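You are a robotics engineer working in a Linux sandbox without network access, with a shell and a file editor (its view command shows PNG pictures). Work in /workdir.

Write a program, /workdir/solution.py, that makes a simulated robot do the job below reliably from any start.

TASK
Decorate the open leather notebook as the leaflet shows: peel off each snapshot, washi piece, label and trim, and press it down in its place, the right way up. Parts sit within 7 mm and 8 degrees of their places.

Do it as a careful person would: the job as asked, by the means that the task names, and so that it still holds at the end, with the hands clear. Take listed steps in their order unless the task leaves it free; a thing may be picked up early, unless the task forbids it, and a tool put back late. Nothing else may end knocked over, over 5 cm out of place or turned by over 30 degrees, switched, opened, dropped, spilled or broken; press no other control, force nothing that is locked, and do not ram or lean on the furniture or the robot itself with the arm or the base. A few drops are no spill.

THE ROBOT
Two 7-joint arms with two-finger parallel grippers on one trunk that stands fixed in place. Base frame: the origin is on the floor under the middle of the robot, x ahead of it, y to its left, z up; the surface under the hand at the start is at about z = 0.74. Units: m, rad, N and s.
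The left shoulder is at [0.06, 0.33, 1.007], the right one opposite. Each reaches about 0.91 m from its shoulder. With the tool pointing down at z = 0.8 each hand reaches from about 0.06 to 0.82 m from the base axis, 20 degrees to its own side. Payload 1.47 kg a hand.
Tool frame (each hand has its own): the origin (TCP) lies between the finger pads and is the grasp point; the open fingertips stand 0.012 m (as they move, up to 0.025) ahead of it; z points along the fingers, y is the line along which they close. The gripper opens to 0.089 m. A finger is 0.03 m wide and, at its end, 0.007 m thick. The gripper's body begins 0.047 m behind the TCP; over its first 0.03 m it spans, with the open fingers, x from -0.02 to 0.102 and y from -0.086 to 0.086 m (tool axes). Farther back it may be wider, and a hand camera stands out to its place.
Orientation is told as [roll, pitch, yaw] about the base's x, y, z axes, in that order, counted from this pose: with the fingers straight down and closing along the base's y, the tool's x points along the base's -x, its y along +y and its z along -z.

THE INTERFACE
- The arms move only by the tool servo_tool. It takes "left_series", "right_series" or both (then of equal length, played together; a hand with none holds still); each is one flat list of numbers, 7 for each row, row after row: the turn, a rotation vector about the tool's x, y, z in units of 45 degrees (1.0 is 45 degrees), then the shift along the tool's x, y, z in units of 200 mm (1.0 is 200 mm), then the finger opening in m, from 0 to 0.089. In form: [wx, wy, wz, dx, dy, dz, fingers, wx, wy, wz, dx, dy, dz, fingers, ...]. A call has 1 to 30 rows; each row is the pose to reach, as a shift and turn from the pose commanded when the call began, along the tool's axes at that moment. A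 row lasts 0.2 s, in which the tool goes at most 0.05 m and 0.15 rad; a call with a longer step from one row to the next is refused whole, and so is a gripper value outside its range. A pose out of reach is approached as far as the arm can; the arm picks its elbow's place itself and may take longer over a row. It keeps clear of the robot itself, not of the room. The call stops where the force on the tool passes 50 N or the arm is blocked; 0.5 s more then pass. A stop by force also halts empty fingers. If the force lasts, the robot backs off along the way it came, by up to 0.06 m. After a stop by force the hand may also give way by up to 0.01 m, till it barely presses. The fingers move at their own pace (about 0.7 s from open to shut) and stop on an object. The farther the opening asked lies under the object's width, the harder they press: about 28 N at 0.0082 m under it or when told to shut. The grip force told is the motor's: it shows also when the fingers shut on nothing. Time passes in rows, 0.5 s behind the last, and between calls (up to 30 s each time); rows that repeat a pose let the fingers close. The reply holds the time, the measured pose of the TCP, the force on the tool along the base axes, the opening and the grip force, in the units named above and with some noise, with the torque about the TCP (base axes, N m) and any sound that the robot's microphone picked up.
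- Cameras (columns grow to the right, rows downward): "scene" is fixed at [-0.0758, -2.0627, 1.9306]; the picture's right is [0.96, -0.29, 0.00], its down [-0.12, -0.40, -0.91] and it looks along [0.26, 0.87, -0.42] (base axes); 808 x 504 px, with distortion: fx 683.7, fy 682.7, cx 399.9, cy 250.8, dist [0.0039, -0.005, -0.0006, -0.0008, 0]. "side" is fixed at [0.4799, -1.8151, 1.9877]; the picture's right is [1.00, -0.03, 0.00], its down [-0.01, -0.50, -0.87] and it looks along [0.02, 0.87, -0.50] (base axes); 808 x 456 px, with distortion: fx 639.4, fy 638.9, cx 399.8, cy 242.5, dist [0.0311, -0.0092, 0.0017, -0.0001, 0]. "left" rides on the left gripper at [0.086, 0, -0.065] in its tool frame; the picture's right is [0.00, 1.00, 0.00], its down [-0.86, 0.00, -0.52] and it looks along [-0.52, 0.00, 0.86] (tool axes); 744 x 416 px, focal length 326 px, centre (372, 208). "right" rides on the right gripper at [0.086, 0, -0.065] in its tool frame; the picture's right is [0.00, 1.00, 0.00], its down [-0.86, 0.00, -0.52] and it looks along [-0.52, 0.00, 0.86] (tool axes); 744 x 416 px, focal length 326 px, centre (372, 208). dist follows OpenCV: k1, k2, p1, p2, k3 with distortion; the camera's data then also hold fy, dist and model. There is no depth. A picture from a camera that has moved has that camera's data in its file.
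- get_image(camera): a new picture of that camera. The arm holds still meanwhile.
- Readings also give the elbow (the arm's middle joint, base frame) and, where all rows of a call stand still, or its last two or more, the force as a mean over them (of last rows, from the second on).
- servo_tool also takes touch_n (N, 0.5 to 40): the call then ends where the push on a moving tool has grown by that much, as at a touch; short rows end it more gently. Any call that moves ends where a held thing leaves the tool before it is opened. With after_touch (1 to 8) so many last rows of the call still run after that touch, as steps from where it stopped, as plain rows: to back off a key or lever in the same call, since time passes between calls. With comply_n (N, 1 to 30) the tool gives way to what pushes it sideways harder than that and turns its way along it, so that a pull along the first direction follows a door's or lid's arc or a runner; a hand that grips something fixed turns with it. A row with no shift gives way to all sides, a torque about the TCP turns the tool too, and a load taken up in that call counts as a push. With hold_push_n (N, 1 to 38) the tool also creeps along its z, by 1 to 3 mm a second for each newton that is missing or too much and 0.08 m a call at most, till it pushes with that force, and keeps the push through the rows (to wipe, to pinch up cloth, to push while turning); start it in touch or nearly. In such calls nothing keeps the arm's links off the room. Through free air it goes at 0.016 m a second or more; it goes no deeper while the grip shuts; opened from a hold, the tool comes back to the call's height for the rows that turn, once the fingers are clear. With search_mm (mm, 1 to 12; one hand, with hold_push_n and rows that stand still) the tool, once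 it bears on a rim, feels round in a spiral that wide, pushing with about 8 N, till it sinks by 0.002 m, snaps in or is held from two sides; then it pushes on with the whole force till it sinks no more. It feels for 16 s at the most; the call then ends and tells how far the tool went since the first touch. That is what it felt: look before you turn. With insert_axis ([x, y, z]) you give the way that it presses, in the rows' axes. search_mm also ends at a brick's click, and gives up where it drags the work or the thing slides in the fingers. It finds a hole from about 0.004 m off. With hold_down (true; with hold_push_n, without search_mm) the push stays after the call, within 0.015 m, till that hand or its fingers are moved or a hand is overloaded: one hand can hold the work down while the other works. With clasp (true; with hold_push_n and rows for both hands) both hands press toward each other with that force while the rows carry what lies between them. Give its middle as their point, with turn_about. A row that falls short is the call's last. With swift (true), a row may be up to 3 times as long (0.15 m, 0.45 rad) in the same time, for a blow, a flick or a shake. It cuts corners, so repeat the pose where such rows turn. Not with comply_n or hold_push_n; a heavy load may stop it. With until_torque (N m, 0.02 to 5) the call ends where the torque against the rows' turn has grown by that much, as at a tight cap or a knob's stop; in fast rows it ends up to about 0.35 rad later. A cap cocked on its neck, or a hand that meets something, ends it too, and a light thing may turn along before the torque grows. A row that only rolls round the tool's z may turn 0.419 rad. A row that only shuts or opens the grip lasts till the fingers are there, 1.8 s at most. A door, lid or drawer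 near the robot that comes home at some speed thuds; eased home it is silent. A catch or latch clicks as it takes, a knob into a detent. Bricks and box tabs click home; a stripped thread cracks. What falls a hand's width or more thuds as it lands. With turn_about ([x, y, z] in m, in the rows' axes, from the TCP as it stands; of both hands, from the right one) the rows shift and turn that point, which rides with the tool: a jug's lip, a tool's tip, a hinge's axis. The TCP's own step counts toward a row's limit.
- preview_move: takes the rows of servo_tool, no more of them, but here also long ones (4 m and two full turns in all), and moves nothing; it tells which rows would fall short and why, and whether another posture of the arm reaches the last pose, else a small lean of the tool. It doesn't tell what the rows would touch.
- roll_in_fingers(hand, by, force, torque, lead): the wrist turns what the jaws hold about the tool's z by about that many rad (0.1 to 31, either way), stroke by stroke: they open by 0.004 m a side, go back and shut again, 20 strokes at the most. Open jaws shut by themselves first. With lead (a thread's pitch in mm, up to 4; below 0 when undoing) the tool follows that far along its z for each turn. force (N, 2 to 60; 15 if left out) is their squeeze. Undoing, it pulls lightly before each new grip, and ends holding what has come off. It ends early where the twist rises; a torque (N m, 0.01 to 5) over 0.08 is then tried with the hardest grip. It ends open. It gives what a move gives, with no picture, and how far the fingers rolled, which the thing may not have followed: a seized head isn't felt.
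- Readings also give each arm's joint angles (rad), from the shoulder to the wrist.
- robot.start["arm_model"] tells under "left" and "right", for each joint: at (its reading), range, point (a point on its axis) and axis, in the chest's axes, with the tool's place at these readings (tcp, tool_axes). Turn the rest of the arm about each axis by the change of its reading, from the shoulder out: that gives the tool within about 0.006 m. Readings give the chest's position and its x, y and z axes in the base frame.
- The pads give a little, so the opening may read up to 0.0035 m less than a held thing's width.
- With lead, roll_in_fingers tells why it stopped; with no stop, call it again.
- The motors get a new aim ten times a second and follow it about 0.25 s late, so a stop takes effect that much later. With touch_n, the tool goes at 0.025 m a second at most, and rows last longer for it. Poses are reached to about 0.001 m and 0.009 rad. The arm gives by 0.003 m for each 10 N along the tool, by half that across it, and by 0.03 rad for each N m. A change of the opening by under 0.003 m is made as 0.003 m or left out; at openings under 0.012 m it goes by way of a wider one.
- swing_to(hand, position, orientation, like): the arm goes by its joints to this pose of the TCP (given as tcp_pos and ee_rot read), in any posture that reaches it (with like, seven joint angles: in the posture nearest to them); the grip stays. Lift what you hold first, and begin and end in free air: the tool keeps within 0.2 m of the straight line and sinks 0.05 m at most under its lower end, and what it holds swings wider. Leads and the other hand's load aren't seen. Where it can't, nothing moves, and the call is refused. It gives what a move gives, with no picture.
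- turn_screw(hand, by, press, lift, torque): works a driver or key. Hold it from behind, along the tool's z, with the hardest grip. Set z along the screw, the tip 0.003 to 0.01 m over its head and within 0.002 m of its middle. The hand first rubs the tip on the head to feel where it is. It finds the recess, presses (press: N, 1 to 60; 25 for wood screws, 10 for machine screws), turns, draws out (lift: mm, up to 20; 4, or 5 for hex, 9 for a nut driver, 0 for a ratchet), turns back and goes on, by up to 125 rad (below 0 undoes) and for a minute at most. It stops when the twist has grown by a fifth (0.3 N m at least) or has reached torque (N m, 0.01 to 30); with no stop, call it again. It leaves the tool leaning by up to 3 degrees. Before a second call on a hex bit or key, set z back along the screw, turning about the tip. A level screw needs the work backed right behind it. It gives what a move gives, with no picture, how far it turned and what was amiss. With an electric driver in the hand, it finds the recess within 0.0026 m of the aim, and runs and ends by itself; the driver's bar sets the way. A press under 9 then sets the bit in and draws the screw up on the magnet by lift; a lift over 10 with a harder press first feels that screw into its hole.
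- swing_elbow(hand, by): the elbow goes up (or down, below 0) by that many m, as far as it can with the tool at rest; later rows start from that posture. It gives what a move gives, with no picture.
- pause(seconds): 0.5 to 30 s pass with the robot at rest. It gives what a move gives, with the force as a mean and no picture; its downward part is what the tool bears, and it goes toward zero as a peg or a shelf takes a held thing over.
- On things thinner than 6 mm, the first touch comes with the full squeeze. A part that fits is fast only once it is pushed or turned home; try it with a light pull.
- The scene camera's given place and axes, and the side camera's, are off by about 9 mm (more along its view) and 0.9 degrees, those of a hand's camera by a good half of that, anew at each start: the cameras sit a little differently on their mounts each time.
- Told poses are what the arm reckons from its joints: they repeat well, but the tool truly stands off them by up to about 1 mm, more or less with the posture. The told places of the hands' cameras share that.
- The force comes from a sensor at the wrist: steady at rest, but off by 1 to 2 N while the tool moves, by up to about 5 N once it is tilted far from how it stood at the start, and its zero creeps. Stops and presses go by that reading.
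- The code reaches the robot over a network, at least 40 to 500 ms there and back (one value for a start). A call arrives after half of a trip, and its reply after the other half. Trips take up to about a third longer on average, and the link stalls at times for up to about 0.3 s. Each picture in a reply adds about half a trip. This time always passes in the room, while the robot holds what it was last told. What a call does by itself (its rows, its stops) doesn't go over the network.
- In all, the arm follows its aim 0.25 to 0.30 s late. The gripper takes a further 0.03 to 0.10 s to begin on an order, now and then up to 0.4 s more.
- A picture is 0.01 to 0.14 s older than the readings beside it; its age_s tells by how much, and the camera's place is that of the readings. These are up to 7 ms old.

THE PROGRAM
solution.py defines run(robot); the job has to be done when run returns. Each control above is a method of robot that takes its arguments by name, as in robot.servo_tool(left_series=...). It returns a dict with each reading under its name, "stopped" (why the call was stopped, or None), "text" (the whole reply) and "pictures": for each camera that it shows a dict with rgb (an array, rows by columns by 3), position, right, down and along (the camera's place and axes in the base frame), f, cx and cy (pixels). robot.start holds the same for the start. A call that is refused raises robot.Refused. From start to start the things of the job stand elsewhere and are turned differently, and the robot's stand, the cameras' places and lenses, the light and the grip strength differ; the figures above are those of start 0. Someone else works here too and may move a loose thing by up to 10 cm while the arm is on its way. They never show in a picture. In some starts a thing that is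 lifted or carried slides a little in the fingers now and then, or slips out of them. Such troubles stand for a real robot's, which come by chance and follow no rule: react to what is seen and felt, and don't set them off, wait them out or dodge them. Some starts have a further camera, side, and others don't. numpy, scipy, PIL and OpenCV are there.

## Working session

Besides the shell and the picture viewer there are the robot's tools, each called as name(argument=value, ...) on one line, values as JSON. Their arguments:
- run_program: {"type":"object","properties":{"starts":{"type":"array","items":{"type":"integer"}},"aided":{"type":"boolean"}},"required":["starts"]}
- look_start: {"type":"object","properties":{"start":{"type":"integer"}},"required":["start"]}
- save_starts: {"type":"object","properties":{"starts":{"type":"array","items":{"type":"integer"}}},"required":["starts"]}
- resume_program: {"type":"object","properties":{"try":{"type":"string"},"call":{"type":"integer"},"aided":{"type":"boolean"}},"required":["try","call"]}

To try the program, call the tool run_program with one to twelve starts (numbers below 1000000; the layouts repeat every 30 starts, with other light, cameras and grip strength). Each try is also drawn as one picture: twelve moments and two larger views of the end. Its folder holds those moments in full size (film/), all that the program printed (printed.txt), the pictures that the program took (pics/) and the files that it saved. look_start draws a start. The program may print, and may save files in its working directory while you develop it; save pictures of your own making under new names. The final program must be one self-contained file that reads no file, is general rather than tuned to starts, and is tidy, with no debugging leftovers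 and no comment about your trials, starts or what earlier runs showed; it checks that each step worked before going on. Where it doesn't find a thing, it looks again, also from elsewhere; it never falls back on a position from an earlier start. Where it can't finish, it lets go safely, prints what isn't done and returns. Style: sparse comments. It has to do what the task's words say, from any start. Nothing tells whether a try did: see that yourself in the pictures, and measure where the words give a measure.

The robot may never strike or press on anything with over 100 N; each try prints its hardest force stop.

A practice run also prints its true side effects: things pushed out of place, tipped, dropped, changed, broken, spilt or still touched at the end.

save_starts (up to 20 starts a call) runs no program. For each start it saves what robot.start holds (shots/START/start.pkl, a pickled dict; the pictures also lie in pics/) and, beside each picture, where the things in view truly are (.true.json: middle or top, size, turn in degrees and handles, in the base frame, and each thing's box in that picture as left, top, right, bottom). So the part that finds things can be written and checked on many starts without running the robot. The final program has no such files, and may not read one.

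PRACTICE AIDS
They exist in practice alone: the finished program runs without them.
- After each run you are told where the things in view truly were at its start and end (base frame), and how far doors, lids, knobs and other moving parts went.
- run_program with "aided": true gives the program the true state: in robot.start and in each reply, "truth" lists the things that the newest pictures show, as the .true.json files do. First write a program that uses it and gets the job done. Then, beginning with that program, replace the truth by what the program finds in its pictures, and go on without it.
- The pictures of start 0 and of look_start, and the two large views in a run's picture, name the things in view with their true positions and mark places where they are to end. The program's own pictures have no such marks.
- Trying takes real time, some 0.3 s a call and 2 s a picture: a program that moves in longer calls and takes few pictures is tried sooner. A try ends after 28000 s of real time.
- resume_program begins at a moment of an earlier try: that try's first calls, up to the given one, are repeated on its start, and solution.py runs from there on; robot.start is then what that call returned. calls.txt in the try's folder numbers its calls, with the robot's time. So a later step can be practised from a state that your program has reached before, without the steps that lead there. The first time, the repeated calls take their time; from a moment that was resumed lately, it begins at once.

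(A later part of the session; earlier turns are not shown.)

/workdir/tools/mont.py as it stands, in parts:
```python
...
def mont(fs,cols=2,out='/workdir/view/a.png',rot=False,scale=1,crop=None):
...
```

```bash
cd /workdir; cat src/d_eyes.py; cat exp/j4.py
```

```text
# ---------------------------------------------------------------- seeing

class Outline(namedtuple("Outline", "points normals")):
    """Points along level edges, with the outward normal at each."""

    @classmethod
    def round(cls, corners, spacing, z=0.0, closed=True):
        corners = np.c_[corners, np.full(len(corners), z)]
        points, normals = [], []
        for a, b in list(zip(corners, np.roll(corners, -1, 0)))[:None if closed else -1]:
            length = np.linalg.norm(b - a)
            count = max(1, round(length / spacing))
            points += [a + (b - a) * (k + 0.5) / count for k in range(count)]
            normals += [np.cross(b - a, UP) / length] * count
        return cls(np.array(points), np.array(normals))

    @classmethod
    def box(cls, x0, x1, y0, y1, spacing, z=0.0, closed=True):
        return cls.round([(x0, y0), (x1, y0), (x1, y1), (x0, y1)], spacing, z, closed)

    @classmethod
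    def join(cls, outlines):
        return cls(*(np.concatenate(column) for column in zip(*outlines)))


class Picture:
    def __init__(self, hand, data, opening):
        self.hand, self.f, self.centre = hand, data["f"], np.array([data["cx"], data["cy"]])
        self.told = np.array(data["position"]), np.array([data["right"], data["down"], data["along"]]).T
        self.rgb = data["rgb"].astype(np.float32)
        fingers = np.zeros(self.rgb.shape[:2], np.uint8)
        for side in (1, -1):
            for section in FINGER:
                corners = [(x, side * (opening / 2 + y), tip_ahead(opening) + z) for x, y, z in section]
                pixels = self.pixels((np.array(corners) - CAMERA_PLACE) @ CAMERA_AXES, hand.mount)
                cv2.fillConvexPoly(fingers, cv2.convexHull(pixels.astype(np.int32)), 1)
        self.rgb[fingers > 0] = np.nan

    def pixels(self, told_points, mount):
        local = (told_points - mount[:3]) @ Rotation.from_rotvec(mount[3:]).as_matrix()
        return self.centre + self.f * local[..., :2] / np.maximum(local[..., 2:], 0.01)

    def project(self, points):
        return self.pixels((points - self.told[0]) @ self.told[1], self.hand.mount)

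    def cast(self, pixels, height, mount):
        """Where the pixels' rays meet a level plane."""
        eye = self.told[0] + self.told[1] @ mount[:3]
        axes = self.told[1] @ Rotation.from_rotvec(mount[3:]).as_matrix()
        rays = np.c_[(pixels - self.centre) / self.f, np.ones(len(pixels))] @ axes.T
        return eye + rays * ((height - eye[2]) / rays[:, 2:])

    def sample(self, points):
        """Colours at a grid of points; NaN where they are hidden or out of the picture."""
        pixels = (self.project(points) - 0.5).astype(np.float32)
        return cv2.remap(self.rgb, pixels, None, cv2.INTER_LINEAR, borderValue=(np.nan,) * 3)

    def plan(self, frame, half, pixel):
        x, y = np.mgrid[-half[0]:half[0] + 1, -half[1]:half[1] + 1] * pixel
        return self.sample(frame.origin + np.stack([x, y, 0 * x], -1) @ turn("z", frame.yaw).T)

    def edges(self, outline, frame, reach):
        """The pixels of the steepest fall in brightness across the outline, and the points they belong to."""
        points, normals = frame.origin + outline.points @ turn("z", frame.yaw).T, outline.normals @ turn("z", frame.yaw).T
        stretch = np.linalg.norm(self.project(points + MM * normals) - self.project(points), axis=1) / MM
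        offsets = np.arange(-reach - 2, reach + 2.1, 0.5) / stretch[:, None]
        tone = self.sample(points[:, None] + offsets[..., None] * normals[:, None]).mean(-1)
        fall = gaussian_filter1d(-np.gradient(tone, axis=1), 1.2, axis=1)
        rows, at = np.arange(len(points)), 2 + np.argmax(np.nan_to_num(fall[:, 2:-2]), axis=1)
        before, peak, after = (fall[rows, at + k] for k in (-1, 0, 1))
        good = np.isfinite(fall).all(1) & (peak > 0.04 * tone[rows, at]) & (peak > before) & (peak > after)
        shift = 0.25 * (before - after)[good] / (before - 2 * peak + after)[good] / stretch[good]
        found = points[good] + (offsets[rows, at][good] + shift)[:, None] * normals[good]
        return self.project(found), Outline(outline.points[good], outline.normals[good] * stretch[good, None])


Match = namedtuple("Match", "frame score")


def contrast(inner, outer, bright):
    step = (inner - outer) / (inner + outer + 30)
    step = step.mean(-1) if bright else np.sqrt((step ** 2).mean(-1))
    return step / (np.abs(step) + 0.15)


def search(pictures, outline, guess, reach, turns, pixel, bright=False, bonus=None):
    """The level shift and turn from the guess at which the outline shows best in the pictures."""
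    steps = np.ceil(np.ones(2) * reach / pixel).astype(int)
    rim = int(np.linalg.norm(outline.points[:, :2], axis=1).max() / pixel) + 4
    size, best = 2 * steps + 1, Match(guess, -np.inf)
    plans = {z: [picture.plan(guess.moved(z=z), steps + rim, pixel) for picture in pictures]
             for z in set(outline.points[:, 2])}
    for yaw in turns:
        total, seen = np.zeros(size), np.zeros(size)
        for point, normal in zip(outline.points @ turn("z", yaw).T, outline.normals @ turn("z", yaw).T):
            corners = [rim + np.round(point / pixel + side * 1.4 * normal).astype(int) for side in (-1, 1)]
            for plan in plans[point[2]]:
                value = contrast(*(plan[i:i + size[0], j:j + size[1]] for i, j, _ in corners), bright)
                visible = np.isfinite(value)
                total += np.where(visible, value, 0)
                seen += visible
        score = total / np.maximum(seen, 0.4 * len(outline.points))
        at = np.unravel_index(np.argmax(score), score.shape)
        if score[at] > best.score:
            best = Match(guess.moved(*(at - steps) * pixel, yaw=yaw), score[at])
    return best
np.set_printoptions(precision=4,suppress=True,linewidth=200)
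BITE=9*MM; GRIP=11.5*MM
Grasp=namedtuple('Grasp','hand yaw side pick lay')
class Sheet:
    def __init__(self,part,frame,grasp):
        self.flap=part.length/3; self.hinge=frame.moved(self.flap-part.length/2)
        self.yaw,self.side=frame.yaw+grasp.yaw,grasp.side
    def pose(self,x,z,dip,width=0.0):
        return tips_at(self.hinge.at(x,0,z),self.yaw,(90-dip)*self.side,width,self.side)
    def under(self,raised,dip,width,bite,slack=0.0):
        t,d=np.radians([raised,dip])
        return self.pose(-self.flap*np.cos(t)+bite*np.cos(d)-slack*np.sin(d),self.flap*np.sin(t)-bite*np.sin(d)-slack*np.cos(d),dip,width)
    def scoop(self,dip):
        d=np.radians(dip); gap=max(16*MM,3*MM+(BITE*np.sin(d)+1.5*MM)/np.cos(d))
        raised=lambda w: dip-np.degrees(np.arcsin(w/2/self.flap))
        way=[self.under(0,dip,gap,-10*MM,3*MM),self.under(0,dip,gap,BITE,3*MM)]
        way+=[self.under(t,dip,gap,BITE,0.5*MM) for t in np.linspace(0,raised(gap),3)]
        shut=[self.under(raised(w),dip,w,BITE,0.5*MM) for w in np.arange(gap,0.02,-0.008)[1:]]
        last=(way+shut)[-1]
        return way,shut+[last._replace(width=w) for w in (0.012,0.0,0.0)]
    def unroll(self,dip):
        d=np.radians(dip); L=2*self.flap; r=self.flap-GRIP
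        x0,z0,H=L*(1-np.cos(d)),L*np.sin(d),L*d/3
        return [self.pose(x-r*np.cos(d),z+r*np.sin(d),dip) for x,z in((x0,z0),(.55*x0,.85*z0),(.3*H*d,H),(0,0))]
    def astride(self,z,width,opening=None):
        p=tips_at(self.hinge.at(0,0,z),self.yaw,-4*self.side,width,-self.side)
        return p if opening is None else p._replace(width=opening)
    def spread(self,dip):
        r=self.flap-GRIP; d=np.radians((dip+94)/2)
        slide=[self.pose(-.7*r*np.cos(d),.7*r*np.sin(d),np.degrees(d)),self.astride(.3*r,0),self.astride(MM,0)]
        w=np.linspace(12*MM,self.flap+6*MM,4)
        opening=[self.astride(MM,w[0]),self.astride(MM,w[0])]
        pin=[self.astride(-6*MM,w[0])]*4
        wide=[self.astride(-5*MM,a,b) for a,b in zip([*w[1:],w[-1]],w)]
        return slide,opening,pin,wide
class Job:
    def __init__(self,robot):
        self.robot=robot; self.hands=[Hand(robot,n) for n in('left','right')]; self.known={}
    def look(self,hand,tag,part=None,quiet=False):
        r=self.robot.get_image(camera=hand.name)
        for t in r['truth']: self.known[t['name']]=t
        t=self.true(part.name.split()[0]) if part else None
        print(' ',tag,'t',hand.reply['time_s'],'F',hand.read('force'),hand.read('grip_width'),t and (t['centre'],t['yaw'],t['tilt'],t['foot_top_z']))
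    def true(self,key):
        for n,t in self.known.items():
            if key in n: return t
    def book(self):
        t=self.true('notebook'); return Frame(np.array([*t['centre'][:2],0.753]),t['yaw']+90)
    def source(self,part):
        t=self.true(part.name.split()[0]); yaw=t['yaw']+(0 if 'washi' in part.name or 'label' in part.name else 90)
        return Frame(np.array([*t['centre'][:2],t['foot_top_z'][0]]),yaw)
    def place(self,part): return self.book().moved(part.x,part.y,0,part.turn)
    def view(self,frame,g,width,back=0.0): return tips_at(frame.at(-back,0,0.09),frame.yaw+g.yaw,10*g.side,width)
    def route(self,part,g):
        src,dst=self.source(part),self.place(part)
        if part.shape!='paper':
            return [tips_at(f.at(z=z),f.yaw+g.yaw+dy) for f,z,dy in((src,.1,0),(src,0,5),(src,.08,-5),(dst,.1,0),(dst,-.005,5),(dst,.1,-5))]
        pose=lambda f,x,y,z,dip,dy=0: tips_at(f.at(x,y,z),f.yaw+g.yaw+dy,(90-dip)*g.side)
        a,b,c=-part.length/2,part.length/2,max(0,part.width/2-15*MM)
        return [self.view(src,g,0),pose(src,a-.012,0,.04,g.pick),pose(src,a-.008,0,-.01,g.pick,4),pose(src,a+.04,0,.08,g.pick,-4),
            pose(dst,b-.03,0,.15,g.lay),pose(dst,b-.03,0,.06,g.lay,4),pose(dst,a+.01,0,0,g.lay,-4),pose(dst,a+.015,0,0,100),
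            pose(dst,a,c,0,90),pose(dst,b,c,0,90),pose(dst,b,-c,0,90),pose(dst,a,-c,0,90),pose(dst,0,0,.11,90)]
    def options(self,part,hand):
        if part.shape!='paper': return [[Grasp(hand,hand.sign*y,0,90,90) for y in (180,0)]]
        dips=[(32,68),(40,68),(48,68),(56,68)] if part.length<0.06 else [(50,68),(58,68),(68,68),(76,76)]
        return [[Grasp(hand,180*hand.sign+90*side,side,*d) for side in(1,-1)] for d in dips]
    def choose(self,part):
        for hand in self.hands:
            if hand.pose.tcp[2]<1.25:
                for g in self.options(part,hand)[0]:
                    if hand.reaches(self.route(part,g)): return g
                hand.park()
        src=self.source(part)
        hands=sorted(self.hands,key=lambda h:-h.sign*src.origin[1])
        for level in zip(*(self.options(part,h) for h in hands)):
            for gs in level:
                for g in gs:
                    if g.hand.reaches(self.route(part,g)): return g
        raise Trouble('out of reach')
    def paper(self,part):
        g=self.choose(part); hand=g.hand; print(part.name,hand.name,g[1:])
        way,shut=Sheet(part,self.source(part),g).scoop(g.pick)
        hand.move(self.view(self.source(part),g,0.06)); self.look(hand,'above',part)
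        sheet=Sheet(part,self.source(part),g); way,shut=sheet.scoop(g.pick)
        hand.move(way[0].shifted(0.03*UP)); hand.move(way[0],step=0.015); zero=hand.read('force'); self.look(hand,'before',part)
        hand.move(*way[1:],step=0.005,pressing=True)
        hand.move(*shut,pressing=True); self.look(hand,'shut',part)
        hand.move(hand.pose.shifted(sheet.hinge.at(1.5*MM,0,5*MM)-sheet.hinge.origin),step=0.003,pressing=True)
        for deg in (3,4,5,7,0):
            F=hand.read('force')-zero; print('    pull',F,hand.read('grip_width'))
            if np.linalg.norm(F)<1.8 or not deg: break
            hand.wiggle(deg)
        self.look(hand,'loose',part)
        up=sheet.unroll(g.pick)[::-1]; off=hand.pose.tcp-up[0].tcp
        hand.move(*[p.shifted(off) for p in up[1:]],step=0.006,pressing=True)
        hand.rise(0.85+part.length+0.02); self.look(hand,'peeled',part)
        if hand.read('grip_width')<0.0002: raise Trouble('lost')
        down=Sheet(part,self.place(part),g).unroll(g.lay)
        hand.move(down[0].shifted(0.085*UP)); hand.move(down[0].shifted(0.03*UP)); self.look(hand,'over',part)
        sheet=Sheet(part,self.place(part),g); down=sheet.unroll(g.lay)
        hand.move(*down,step=0.006,pressing=True); self.look(hand,'laid',part)
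        for tag,rows in zip(('slid','opened','pinned','wide'),sheet.spread(g.lay)):
            hand.move(*rows,step=0.005,pressing=True); self.look(hand,tag,part)
        hand.move(hand.pose.shifted(0.02*UP),step=0.007); hand.move(self.view(self.place(part),g,0.06)); self.look(hand,'free',part); self.report(part)
        if PRESS: self.press(hand,part,g)
    def press(self,hand,part,g):
        dst=self.place(part); c=max(0,part.width/2-15*MM); top=0 if part.shape=='paper' else TRIM
        xs=np.array([0,1,-1])*part.length/3 if part.shape=='paper' else [0]; ys=[c,-c] if c>3*MM else [0]
        F=[]; first=True
        for x in xs:
            for y in ys:
                P=lambda z: tips_at(dst.at(x,y,z+top),dst.yaw+g.yaw)
                if first: hand.move(P(0.012)); first=False
                up=hand.pose._replace(tcp=np.r_[hand.pose.tcp[:2],P(0.006).tcp[2]])
                hand.move(up,up,P(0.006),P(0.001),P(-0.004),P(-0.009),P(-0.009),P(-0.009),pressing=True); F.append(hand.read('force')[2])
            ys=ys[::-1]
        print('  F',np.array(F).round(0))
        hand.move(hand.pose.shifted(0.02*UP)); hand.move(self.view(dst,g,0.06)); self.look(hand,'pressed',part); self.report(part)
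    def report(self,part):
        s=self.source(part); d=self.place(part); print('  RESULT',part.name,(d.local(s.origin)*1e3).round(1),s.yaw-d.yaw,'book',self.book().origin[:2],self.book().yaw,self.true('board')['centre'],self.true('board')['yaw'])
    def trim(self,part):
        g=self.choose(part); hand=g.hand; print(part.name,hand.name,g[1:])
        span=part.width; w=span+0.014
        P=lambda f,z,w: tips_at(f.at(z=z),f.yaw+g.yaw,0,w)
        hand.move(self.view(self.source(part),g,0.06)); self.look(hand,'above',part); src=self.source(part)
        hand.move(P(src,0.012,w)); hand.move(P(src,0.001,w),step=0.004,pressing=True); self.look(hand,'down',part)
        hand.move(hand.pose._replace(width=span-0.002),hand.pose._replace(width=span-0.008),pressing=True)
        hand.move(hand.pose.shifted(4*MM*UP),pressing=True); self.look(hand,'shut',part)
        hand.rise(0.9); dst=self.place(part); w=hand.pose.width
        hand.move(P(dst,0.1,w)); self.look(hand,'high',part); dst=self.place(part); hand.move(P(dst,0.012,w)); self.look(hand,'over',part)
        hand.move(P(dst,0.001,w),step=0.004,pressing=True)
        hand.move(hand.pose._replace(width=span+0.008),pressing=True); self.look(hand,'open',part)
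        hand.move(P(dst,0.017,span+0.008),step=0.005); self.look(hand,'free',part)
        self.press(hand,part,g)
ONLY=('sunset','meadow','lake','red','teal','beige','pink'); PRESS=False
def run(robot):
    job=Job(robot)
    for h in job.hands:
        h.park(); job.look(h,'park')
    for t in robot.start['truth']: job.known.setdefault(t['name'],t)
    for h,y in ((job.hands[0],1),(job.hands[1],-1)):
        if any(job.true(p.name.split()[0]) is None for p in PLAN):
            h.move(Pose(np.array([0.5,0.3*y,1.15]),180*y,0,0.06)); job.look(h,'survey'); h.park()
    for part in PLAN:
        if ONLY and part.name.split()[0] not in ONLY: continue
        try: (job.paper if part.shape=='paper' else job.trim)(part)
        except Trouble as e:
            print('TROUBLE',e)
            for h in job.hands:
                h.resync(); h.move(h.pose._replace(width=0.04),pressing=True); h.rise(0.95)
    for h in job.hands: h.park()
    job.look(job.hands[0],'end')
```

```bash
cd /workdir; cat exp/c1.py; cat tools/off.py tools/tips.py tools/last.sh tools/mont.py tools/truth.py; cat /tmp/t3.py; ls runs | tail -20; ls shots/0 shots/0/pics
```

```text
np.set_printoptions(precision=4,suppress=True,linewidth=200)
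def run(robot):
    print(hasattr(robot,'Refused'))
    hands=[Hand(robot,n) for n in('left','right')]
    for h in hands: print(h.pose)
    for h in hands: h.move(Pose(np.array([0.40,0.22*h.sign,1.15]),0.0,0.0,0.089),within=0.1); print(h.pose)
    for h in hands: T=robot.get_image(camera=h.name)['truth']
    t=[t for t in T+robot.start['truth'] if 'notebook' in t['name']][0]; N=np.array([*t['centre'][:2],0.753]); print('N',N)
    hands[1].park()
    for h,views in ((hands[0],((90,0,.18),(180,-25,.12),(270,25,.10))),(hands[1],((-270,0,.18),(-180,25,.12),(-90,25,.10)))):
        for yaw,lean,d in views:
            p=tips_at(N,yaw,lean,0.089); p=p.shifted(-d*p.axes[:,2])
            try: h.move(p,within=0.03)
            except Trouble as e: print(e,h.reply['text'][-400:])
            robot.get_image(camera=h.name); print(h.name,h.reply['time_s'],h.pose.tcp-p.tcp,h.pose.yaw-p.yaw,h.pose.lean-p.lean)
        h.move(tips_at(N+[0,0.03*h.sign,0.012],h.pose.yaw,0,0.0),within=0.002); print(h.feel(0.02,4),h.read('tcp_pos')[2]-tip_ahead(0),h.read('force'),h.reply['time_s'],h.reply['stopped'])
        h.move(h.pose.shifted(0.02*UP))
        if h is hands[0]: h.park()
import json,glob,sys,re,types
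exec(''.join(open(f'/workdir/src/{n}.py').read() for n in('a_head','b_hand','c_parts','d_eyes')))
np.set_printoptions(precision=2,suppress=True,linewidth=200)
def data(f):
    P=json.load(open(f[:-4]+'.json')); P['rgb']=cv2.imread(f)[...,::-1].copy(); return P
def fake(): return types.SimpleNamespace(mount=np.zeros(6))
def draw(pic,items,raw=None):
    im=np.nan_to_num(pic.rgb,nan=0).astype(np.uint8)[...,::-1].copy() if raw is None else raw[...,::-1].copy()
    for pts,c in items:
        for u,v in pts:
            if abs(u)<2000 and abs(v)<2000: cv2.circle(im,(int((u-.5)*16),int((v-.5)*16)),12,c,-1,cv2.LINE_AA,4)
    return im
sys.path.insert(0,'/workdir/tools')
from mont import mont
import json,glob,sys,numpy as np
np.set_printoptions(precision=4,suppress=True)
for f in sys.argv[1:]:
    P=json.load(open(f)); r,d,a=[np.array(P[k]) for k in('right','down','along')]
    C=np.array([[0,1,0],[-0.857,0,-0.515],[-0.515,0,0.857]])
    R=np.stack([r,d,a],1)@C
    tcp=np.array(P['position'])-R@np.array([.086,0,-.065]); print(f[-14:],tcp+R[:,2]*0.0243,R[:,2])
#!/bin/bash
# last.sh [hand] : print + montage of last run
d=$(ls -d /workdir/runs/* | tail -1); echo $d
python3 /workdir/tools/mont.py -c ${2:-3} -x 130 110 620 416 $(ls $d/pics/*_${1:-left}.png | grep -v 000_ | tail -n ${3:-15})
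import cv2,numpy as np,sys
def mont(fs,cols=2,out='/workdir/view/a.png',rot=False,scale=1,crop=None):
    ims=[cv2.imread(f) if isinstance(f,str) else f for f in fs]
    if crop: ims=[i[crop[1]:crop[3],crop[0]:crop[2]] for i in ims]
    if rot: ims=[np.ascontiguousarray(i[::-1,::-1]) for i in ims]
    if scale!=1: ims=[cv2.resize(i,None,fx=scale,fy=scale,interpolation=cv2.INTER_CUBIC if scale>1 else cv2.INTER_AREA) for i in ims]
    h=max(i.shape[0] for i in ims); w=max(i.shape[1] for i in ims)
    ims=[cv2.copyMakeBorder(i,0,h-i.shape[0],0,w-i.shape[1],0) for i in ims]
    while len(ims)%cols: ims.append(ims[0]*0)
    cv2.imwrite(out,np.vstack([np.hstack(ims[i:i+cols]) for i in range(0,len(ims),cols)]))
if __name__=='__main__':
    import argparse
    a=argparse.ArgumentParser(); a.add_argument('f',nargs='+'); a.add_argument('-c',type=int,default=2); a.add_argument('-r',action='store_true'); a.add_argument('-s',type=float,default=1); a.add_argument('-o',default='/workdir/view/a.png'); a.add_argument('-x',type=int,nargs=4)
    a=a.parse_args(); mont(a.f,a.c,a.o,a.r,a.s,a.x)
import json,glob,sys
def truth(s):
    d={}
    for f in glob.glob(f'/workdir/shots/{s}/pics/*.true.json'):
        for t in json.load(open(f))['things']: d[t['name']]=t
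    return d
if __name__=='__main__':
    for s in map(int,sys.argv[1:]):
        d=truth(s); print('START',s)
        for n,t in sorted(d.items(),key=lambda a:(round(a[1]['centre'][2],2),a[1]['centre'][1])): print('  ',n,t['centre'],t['size'],t['yaw'],t['tilt'])
exec(open('/workdir/tools/off.py').read())
import pickle
M=pickle.load(open('/workdir/tools/mounts.pkl','rb'))
NS={39:(.59,.15),51:(.44,-.05),35:(.54,-.05),43:(.44,.1)}
fine=Outline.join([Outline.box(-.1045,.1045,.0007,.110,0.003),Outline.box(-.1045,.1045,-.110,-.0007,0.003)])
allv=[]
for s,N in NS.items():
    fs=[f for f in sorted(glob.glob(f'/workdir/runs/054_start{s}/pics/*.png')) if '000_' not in f]
    true=Frame(np.array([*N,.753]),0)
    for n in('left','right'):
        h=fake(); h.mount=M[s,n]; allv.append((s,n,true,[Picture(h,data(f),.089) for f in fs if n in f],[]))
def grp(o): 
    n=o.normals/np.linalg.norm(o.normals,axis=1)[:,None]; left=o.points[:,1]>0
    return np.where(n[:,0]>.5,0,np.where(n[:,0]<-.5,1,np.where(abs(o.points[:,1])>.05,2,3)))+4*left
def res(v,split=False):
    out=[]
    for k,(s,n,true,pics,found) in enumerate(allv):
        mount=v[8+7*k:14+7*k]*1e-3
        for p,(px,o) in zip(pics,found):
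            r=((true.local(p.cast(px,.753,mount))-o.points)*o.normals).sum(1)-v[grp(o)]*1e-3*np.linalg.norm(o.normals,axis=1)-v[14+7*k]
            out.append(r)
    return out if split else np.concatenate(out+[v[14::7]*3])
x=np.r_[np.zeros(8),np.concatenate([np.r_[a[3][0].hand.mount*1e3,0] for a in allv])]
for reach in (8,4,3):
    for k,(s,n,true,pics,found) in enumerate(allv):
        pics[0].hand.mount=x[8+7*k:14+7*k]*1e-3; found[:]=[]
        for p in pics:
            keep=(((true.local(p.told[0])-fine.points)*fine.normals).sum(1)<0.0)|(abs(fine.points[:,1])<.001)
            found.append(p.edges(Outline(fine.points[keep],fine.normals[keep]),true,reach))
    x=least_squares(res,x,loss='cauchy',f_scale=.7).x
print('far near outer spine R/L',x[:8]); print(x[8:].reshape(-1,7)); R=res(x,True); print(np.array([np.median(np.abs(r)) for r in R]).reshape(-1,4))
i=0
for s,n,true,pics,found in allv:
    for px,o in found:
        g=grp(o); print(s,n,np.array([np.median(R[i][g==j]) if (g==j).sum()>3 else np.nan for j in range(8)])); i+=1
pickle.dump({(s,n):x[8+7*k:14+7*k]*1e-3 for k,(s,n,*_) in enumerate(allv)},open('/workdir/tools/mounts2.pkl','wb'))
039_start4
040_start4
041_start4
042_start4
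043_start4
044_start4
045_start4
046_start4
047_start4
048_start4
049_start4
050_start4
051_start4
052_start4
053_start18
053_start4
054_start35
054_start39
054_start43
054_start51
shots/0:
pics
start.pkl

shots/0/pics:
000_left.json
000_left.png
000_left.true.json
000_right.json
000_right.png
000_right.true.json
000_scene.json
000_scene.png
000_scene.true.json
000_side.json
000_side.png
000_side.true.json
```

```bash
cd /workdir; ls runs/054_start39/pics; python3 tools/mont.py -c 2 $(ls runs/054_start39/pics/*.png | grep -v 000_); ls start0/pics; sed -n 1,60p runs/052_start4/printed.txt | cut -c1-200
```

```text
000_left.json
000_left.png
000_right.json
000_right.png
000_scene.json
000_scene.png
000_side.json
000_side.png
003_left.json
003_left.png
004_right.json
004_right.png
009_left.json
009_left.png
012_left.json
012_left.png
014_left.json
014_left.png
025_right.json
025_right.png
030_right.json
030_right.png
035_right.json
035_right.png
000_left.json
000_left.png
000_right.json
000_right.png
000_scene.json
000_scene.png
000_side.json
000_side.png
  park t 7.5 F [0.2 0.4 0. ] 0.0888 None
  park t 15.4 F [-0.1  0.6  0.2] 0.0888 None
snow snapshot right (-90, 1, 50, 68)
  above t 19.2 F [-0.3  0.2 -0.4] 0.06 ([0.496, -0.197, 0.819], -90.0, 0, [0.819, 0.819])
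  before t 21.2 F [ 0.5 -0.9 -0.4] 0.0159 ([0.496, -0.197, 0.819], -90.0, 0, [0.819, 0.819])
  shut t 25.4 F [ 0.6 -0.9  0.1] 0.0004 ([0.498, -0.197, 0.827], -90.0, 0, [0.817, 0.837])
    wiggled [0.  0.3 0.5]
    pull 0 [0.2 0.5 0. ] 0.0004
  loose t 28.7 F [ 0.7 -0.4 -0.4] 0.0004 ([0.498, -0.196, 0.829], -90.0, 2, [0.819, 0.84])
  peeled t 32.4 F [-0.2 -0.6 -0.2] 0.0004 ([0.507, -0.197, 0.905], -90.0, 51, [0.875, 0.934])
  over t 35.7 F [ 0.2 -0.5 -0.4] 0.0004 ([0.438, 0.033, 0.815], -90.0, 69, [0.78, 0.851])
  laid t 40.0 F [ 0.2 -1.1  4.1] 0.0004 ([0.424, 0.033, 0.765], -90.0, 0, [0.753, 0.777])
    spread [-0.4 -0.8  2.9]
  pinned t 44.2 F [ 3.  -0.4  8.3] 0.042 ([0.415, 0.033, 0.753], -90.0, 0, [0.753, 0.753])
  free t 47.0 F [ 0.1 -0.3 -0.7] 0.0596 ([0.415, 0.033, 0.753], -90.0, 0, [0.753, 0.753])
  RESULT snow snapshot [-1.3  0.8  0. ] 0.0 book [0.44 0.1 ] 0.0 [0.405, 0.1, 0.779] -90.0
  F [21. 22. 21. 20. 23. 24.]
  pressed t 64.3 F [ 0.5 -0.1 -0.2] 0.06 ([0.416, 0.034, 0.753], -90.0, 0, [0.753, 0.753])
  RESULT snow snapshot [-1.3 -0.2  0. ] 0.0 book [0.441 0.102] 0.0 [0.405, 0.1, 0.779] -90.0
sunset snapshot right (-90, 1, 32, 68)
  above t 66.2 F [ 0.1  0.  -0.3] 0.06 ([0.486, -0.092, 0.819], -90.0, 0, [0.819, 0.819])
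  before t 68.8 F [ 0.2 -1.1 -0.6] 0.0159 ([0.486, -0.092, 0.819], -90.0, 0, [0.819, 0.819])
  shut t 72.7 F [ 2.1 -1.7  1.9] 0.0004 ([0.487, -0.092, 0.824], -90.0, 0, [0.819, 0.829])
    wiggled [2.4 0.3 2.7]
    pull 0 [ 1.7  0.9 -0.8] 0.0004
    pull 1 [ 0.4 -0.3 -0.1] 0.0004
  loose t 78.1 F [ 0.6 -1.4 -0.7] 0.0004 ([0.486, -0.092, 0.825], -90.0, 4, [0.819, 0.831])
  peeled t 81.0 F [ 0.2 -0.8 -0.2] 0.0004 ([0.49, -0.092, 0.905], -90.0, 26, [0.892, 0.919])
  over t 84.2 F [ 0.3  0.  -0.4] 0.0004 ([0.525, 0.046, 0.806], -90.0, 66, [0.78, 0.832])
  laid t 87.8 F [ 0.7 -1.2  4.5] 0.0004 ([0.514, 0.047, 0.762], -90.0, 0, [0.753, 0.771])
    spread [-1.5 -0.3  4.4]
  pinned t 92.2 F [ 4.8 -1.   9.7] 0.0316 ([0.51, 0.046, 0.753], -90.0, 0, [0.753, 0.753])
  free t 95.0 F [-0.1 -0.1 -0.4] 0.06 ([0.51, 0.046, 0.753], -90.0, 0, [0.753, 0.754])
  RESULT sunset snapshot [0.9 1.  0. ] 0.0 book [0.442 0.1  ] 0.0 [0.405, 0.1, 0.779] -90.0
  F [18. 20. 18. 18. 19. 19.]
  pressed t 113.0 F [ 0.4 -0.1 -0.4] 0.06 ([0.511, 0.047, 0.753], -90.0, 0, [0.753, 0.753])
  RESULT sunset snapshot [0.9 1.  0. ] 0.0 book [0.443 0.101] 0.0 [0.405, 0.1, 0.779] -90.0
meadow snapshot left (270, 1, 32, 68)
  above t 125.8 F [-0.1  0.   0.5] 0.06 ([0.486, 0.292, 0.819], -90.0, 0, [0.819, 0.819])
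  before t 128.4 F [-1.  -0.4  0.7] 0.0156 ([0.486, 0.292, 0.819], -90.0, 0, [0.819, 0.819])
  shut t 132.1 F [-3.2 -0.2  3.7] 0.0004 ([0.487, 0.292, 0.824], -90.0, 0, [0.819, 0.829])
    wiggled [-3.2 -1.1  4.6]
    pull 0 [-1.8 -1.1 -1.9] 0.0004
    pull 1 [ 0.2 -0.3 -1.1] 0.0004
  loose t 137.5 F [-0.8 -0.7 -0.4] 0.0004 ([0.487, 0.292, 0.825], -90.0, 2, [0.819, 0.83])
  peeled t 140.3 F [-0.7 -0.4  0.6] 0.0004 ([0.492, 0.292, 0.904], -90.0, 27, [0.89, 0.918])
  over t 143.4 F [0.2 0.1 0.9] 0.0004 ([0.421, 0.157, 0.804], -90.0, 65, [0.778, 0.83])
  laid t 147.2 F [ 2.8  1.4 10.5] 0.0004 ([0.41, 0.157, 0.762], -90.0, 0, [0.753, 0.77])
    spread [0.  2.7 5.2]
  pinned t 152.0 F [ 2.3  0.3 10.8] 0.0324 ([0.398, 0.157, 0.754], -89.0, 0, [0.753, 0.754])
  free t 154.9 F [-0.1  0.2  0.4] 0.0596 ([0.398, 0.157, 0.754], -89.0, 0, [0.753, 0.754])
  RESULT meadow snapshot [2.3 0.3 0. ] 0.0 book [0.438 0.102] 1.0 [0.405, 0.1, 0.779] -90.0
TROUBLE the left hand fell short: stopped in row 8 (left hand): the force on the tool passed its limit at 54 N (the readings are from after the stop); the commanded pose is now the measured one
lake snapshot left (270, 1, 50, 68)
  above t 166.2 F [-0.1 -0.2  0.6] 0.06 ([0.498, 0.397, 0.819], -90.0, 0, [0.819, 0.819])
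  before t 169.0 F [-0.6 -0.5  0.5] 0.0159 ([0.498, 0.397, 0.819], -90.0, 0, [0.819, 0.819])
  shut t 174.1 F [ 0.9 -1.4  3.4] 0.0004 ([0.502, 0.397, 0.829], -90.0, 0, [0.819, 0.84])
    wiggled [-0.5  0.6  1.6]
    pull 0 [ 0.  -0.3 -0.2] 0.0004
  loose t 177.4 F [-0.6 -0.8  0.3] 0.0004 ([0.501, 0.397, 0.83], -90.0, 3, [0.819, 0.841])
```

View /workdir/view/a.png

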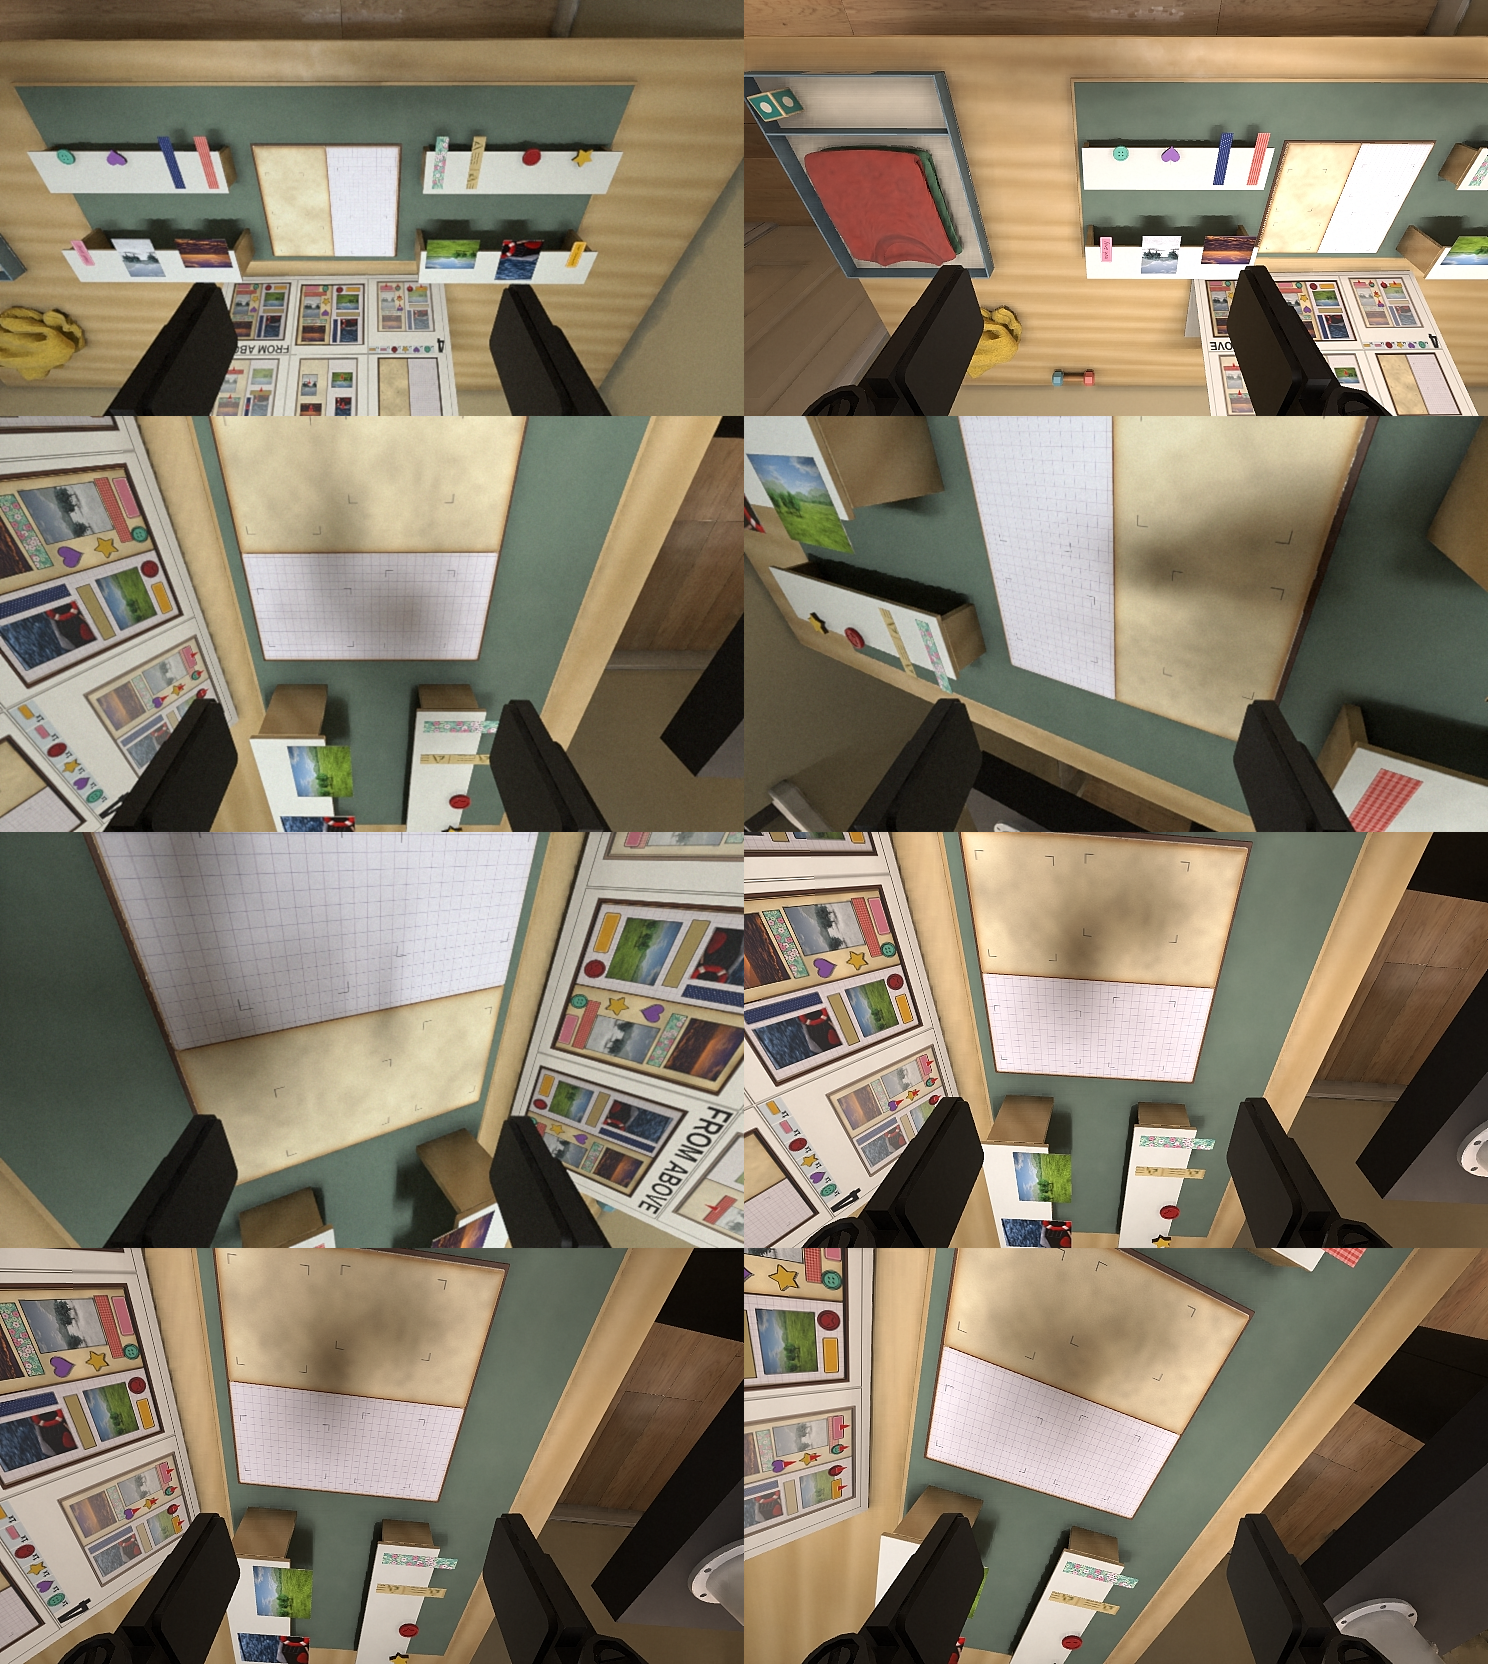

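View /workdir/start0/pics/000_left.png

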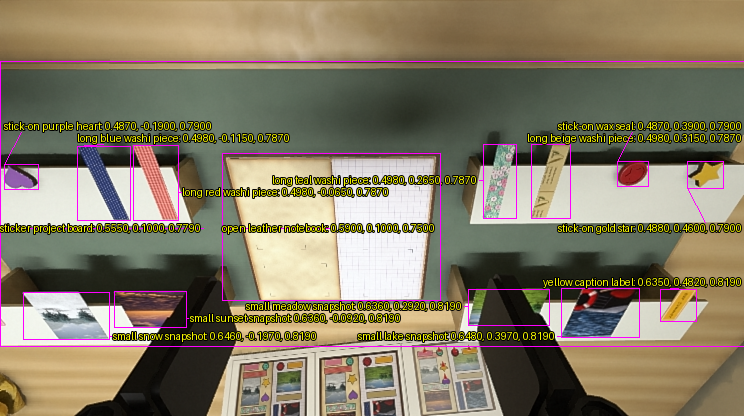

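```bash
cd /workdir; ls runs/052_start4/pics/*.png | grep -v 000_ | wc -l; grep -c "^  [a-z]* t " runs/052_start4/printed.txt; python3 - <<'E'
import glob,re,sys
sys.path.insert(0,'tools')
from mont import mont
fs=sorted(f for f in glob.glob('runs/052_start4/pics/*.png') if '000_' not in f)
L=[];part=None
for l in open('runs/052_start4/printed.txt'):
    if re.match(r'^[a-z]+ [a-z]+ (left|right)',l): part=l.split()[0]+' '+l.split()[1]
    m=re.match(r'^  (\w+) t ',l)
    if m: L.append((part,m[1],l.strip()))
import pickle; pickle.dump([(f,*l) for f,l in zip(fs,L)],open('tools/r52.pkl','wb'))
sel=[f for f,l in zip(fs,L) if l[0] in('snow snapshot','red washi','pink label') and l[1] in('above','over','laid','pressed')]
mont(sel,cols=2)
E
```

```text
127
127
```

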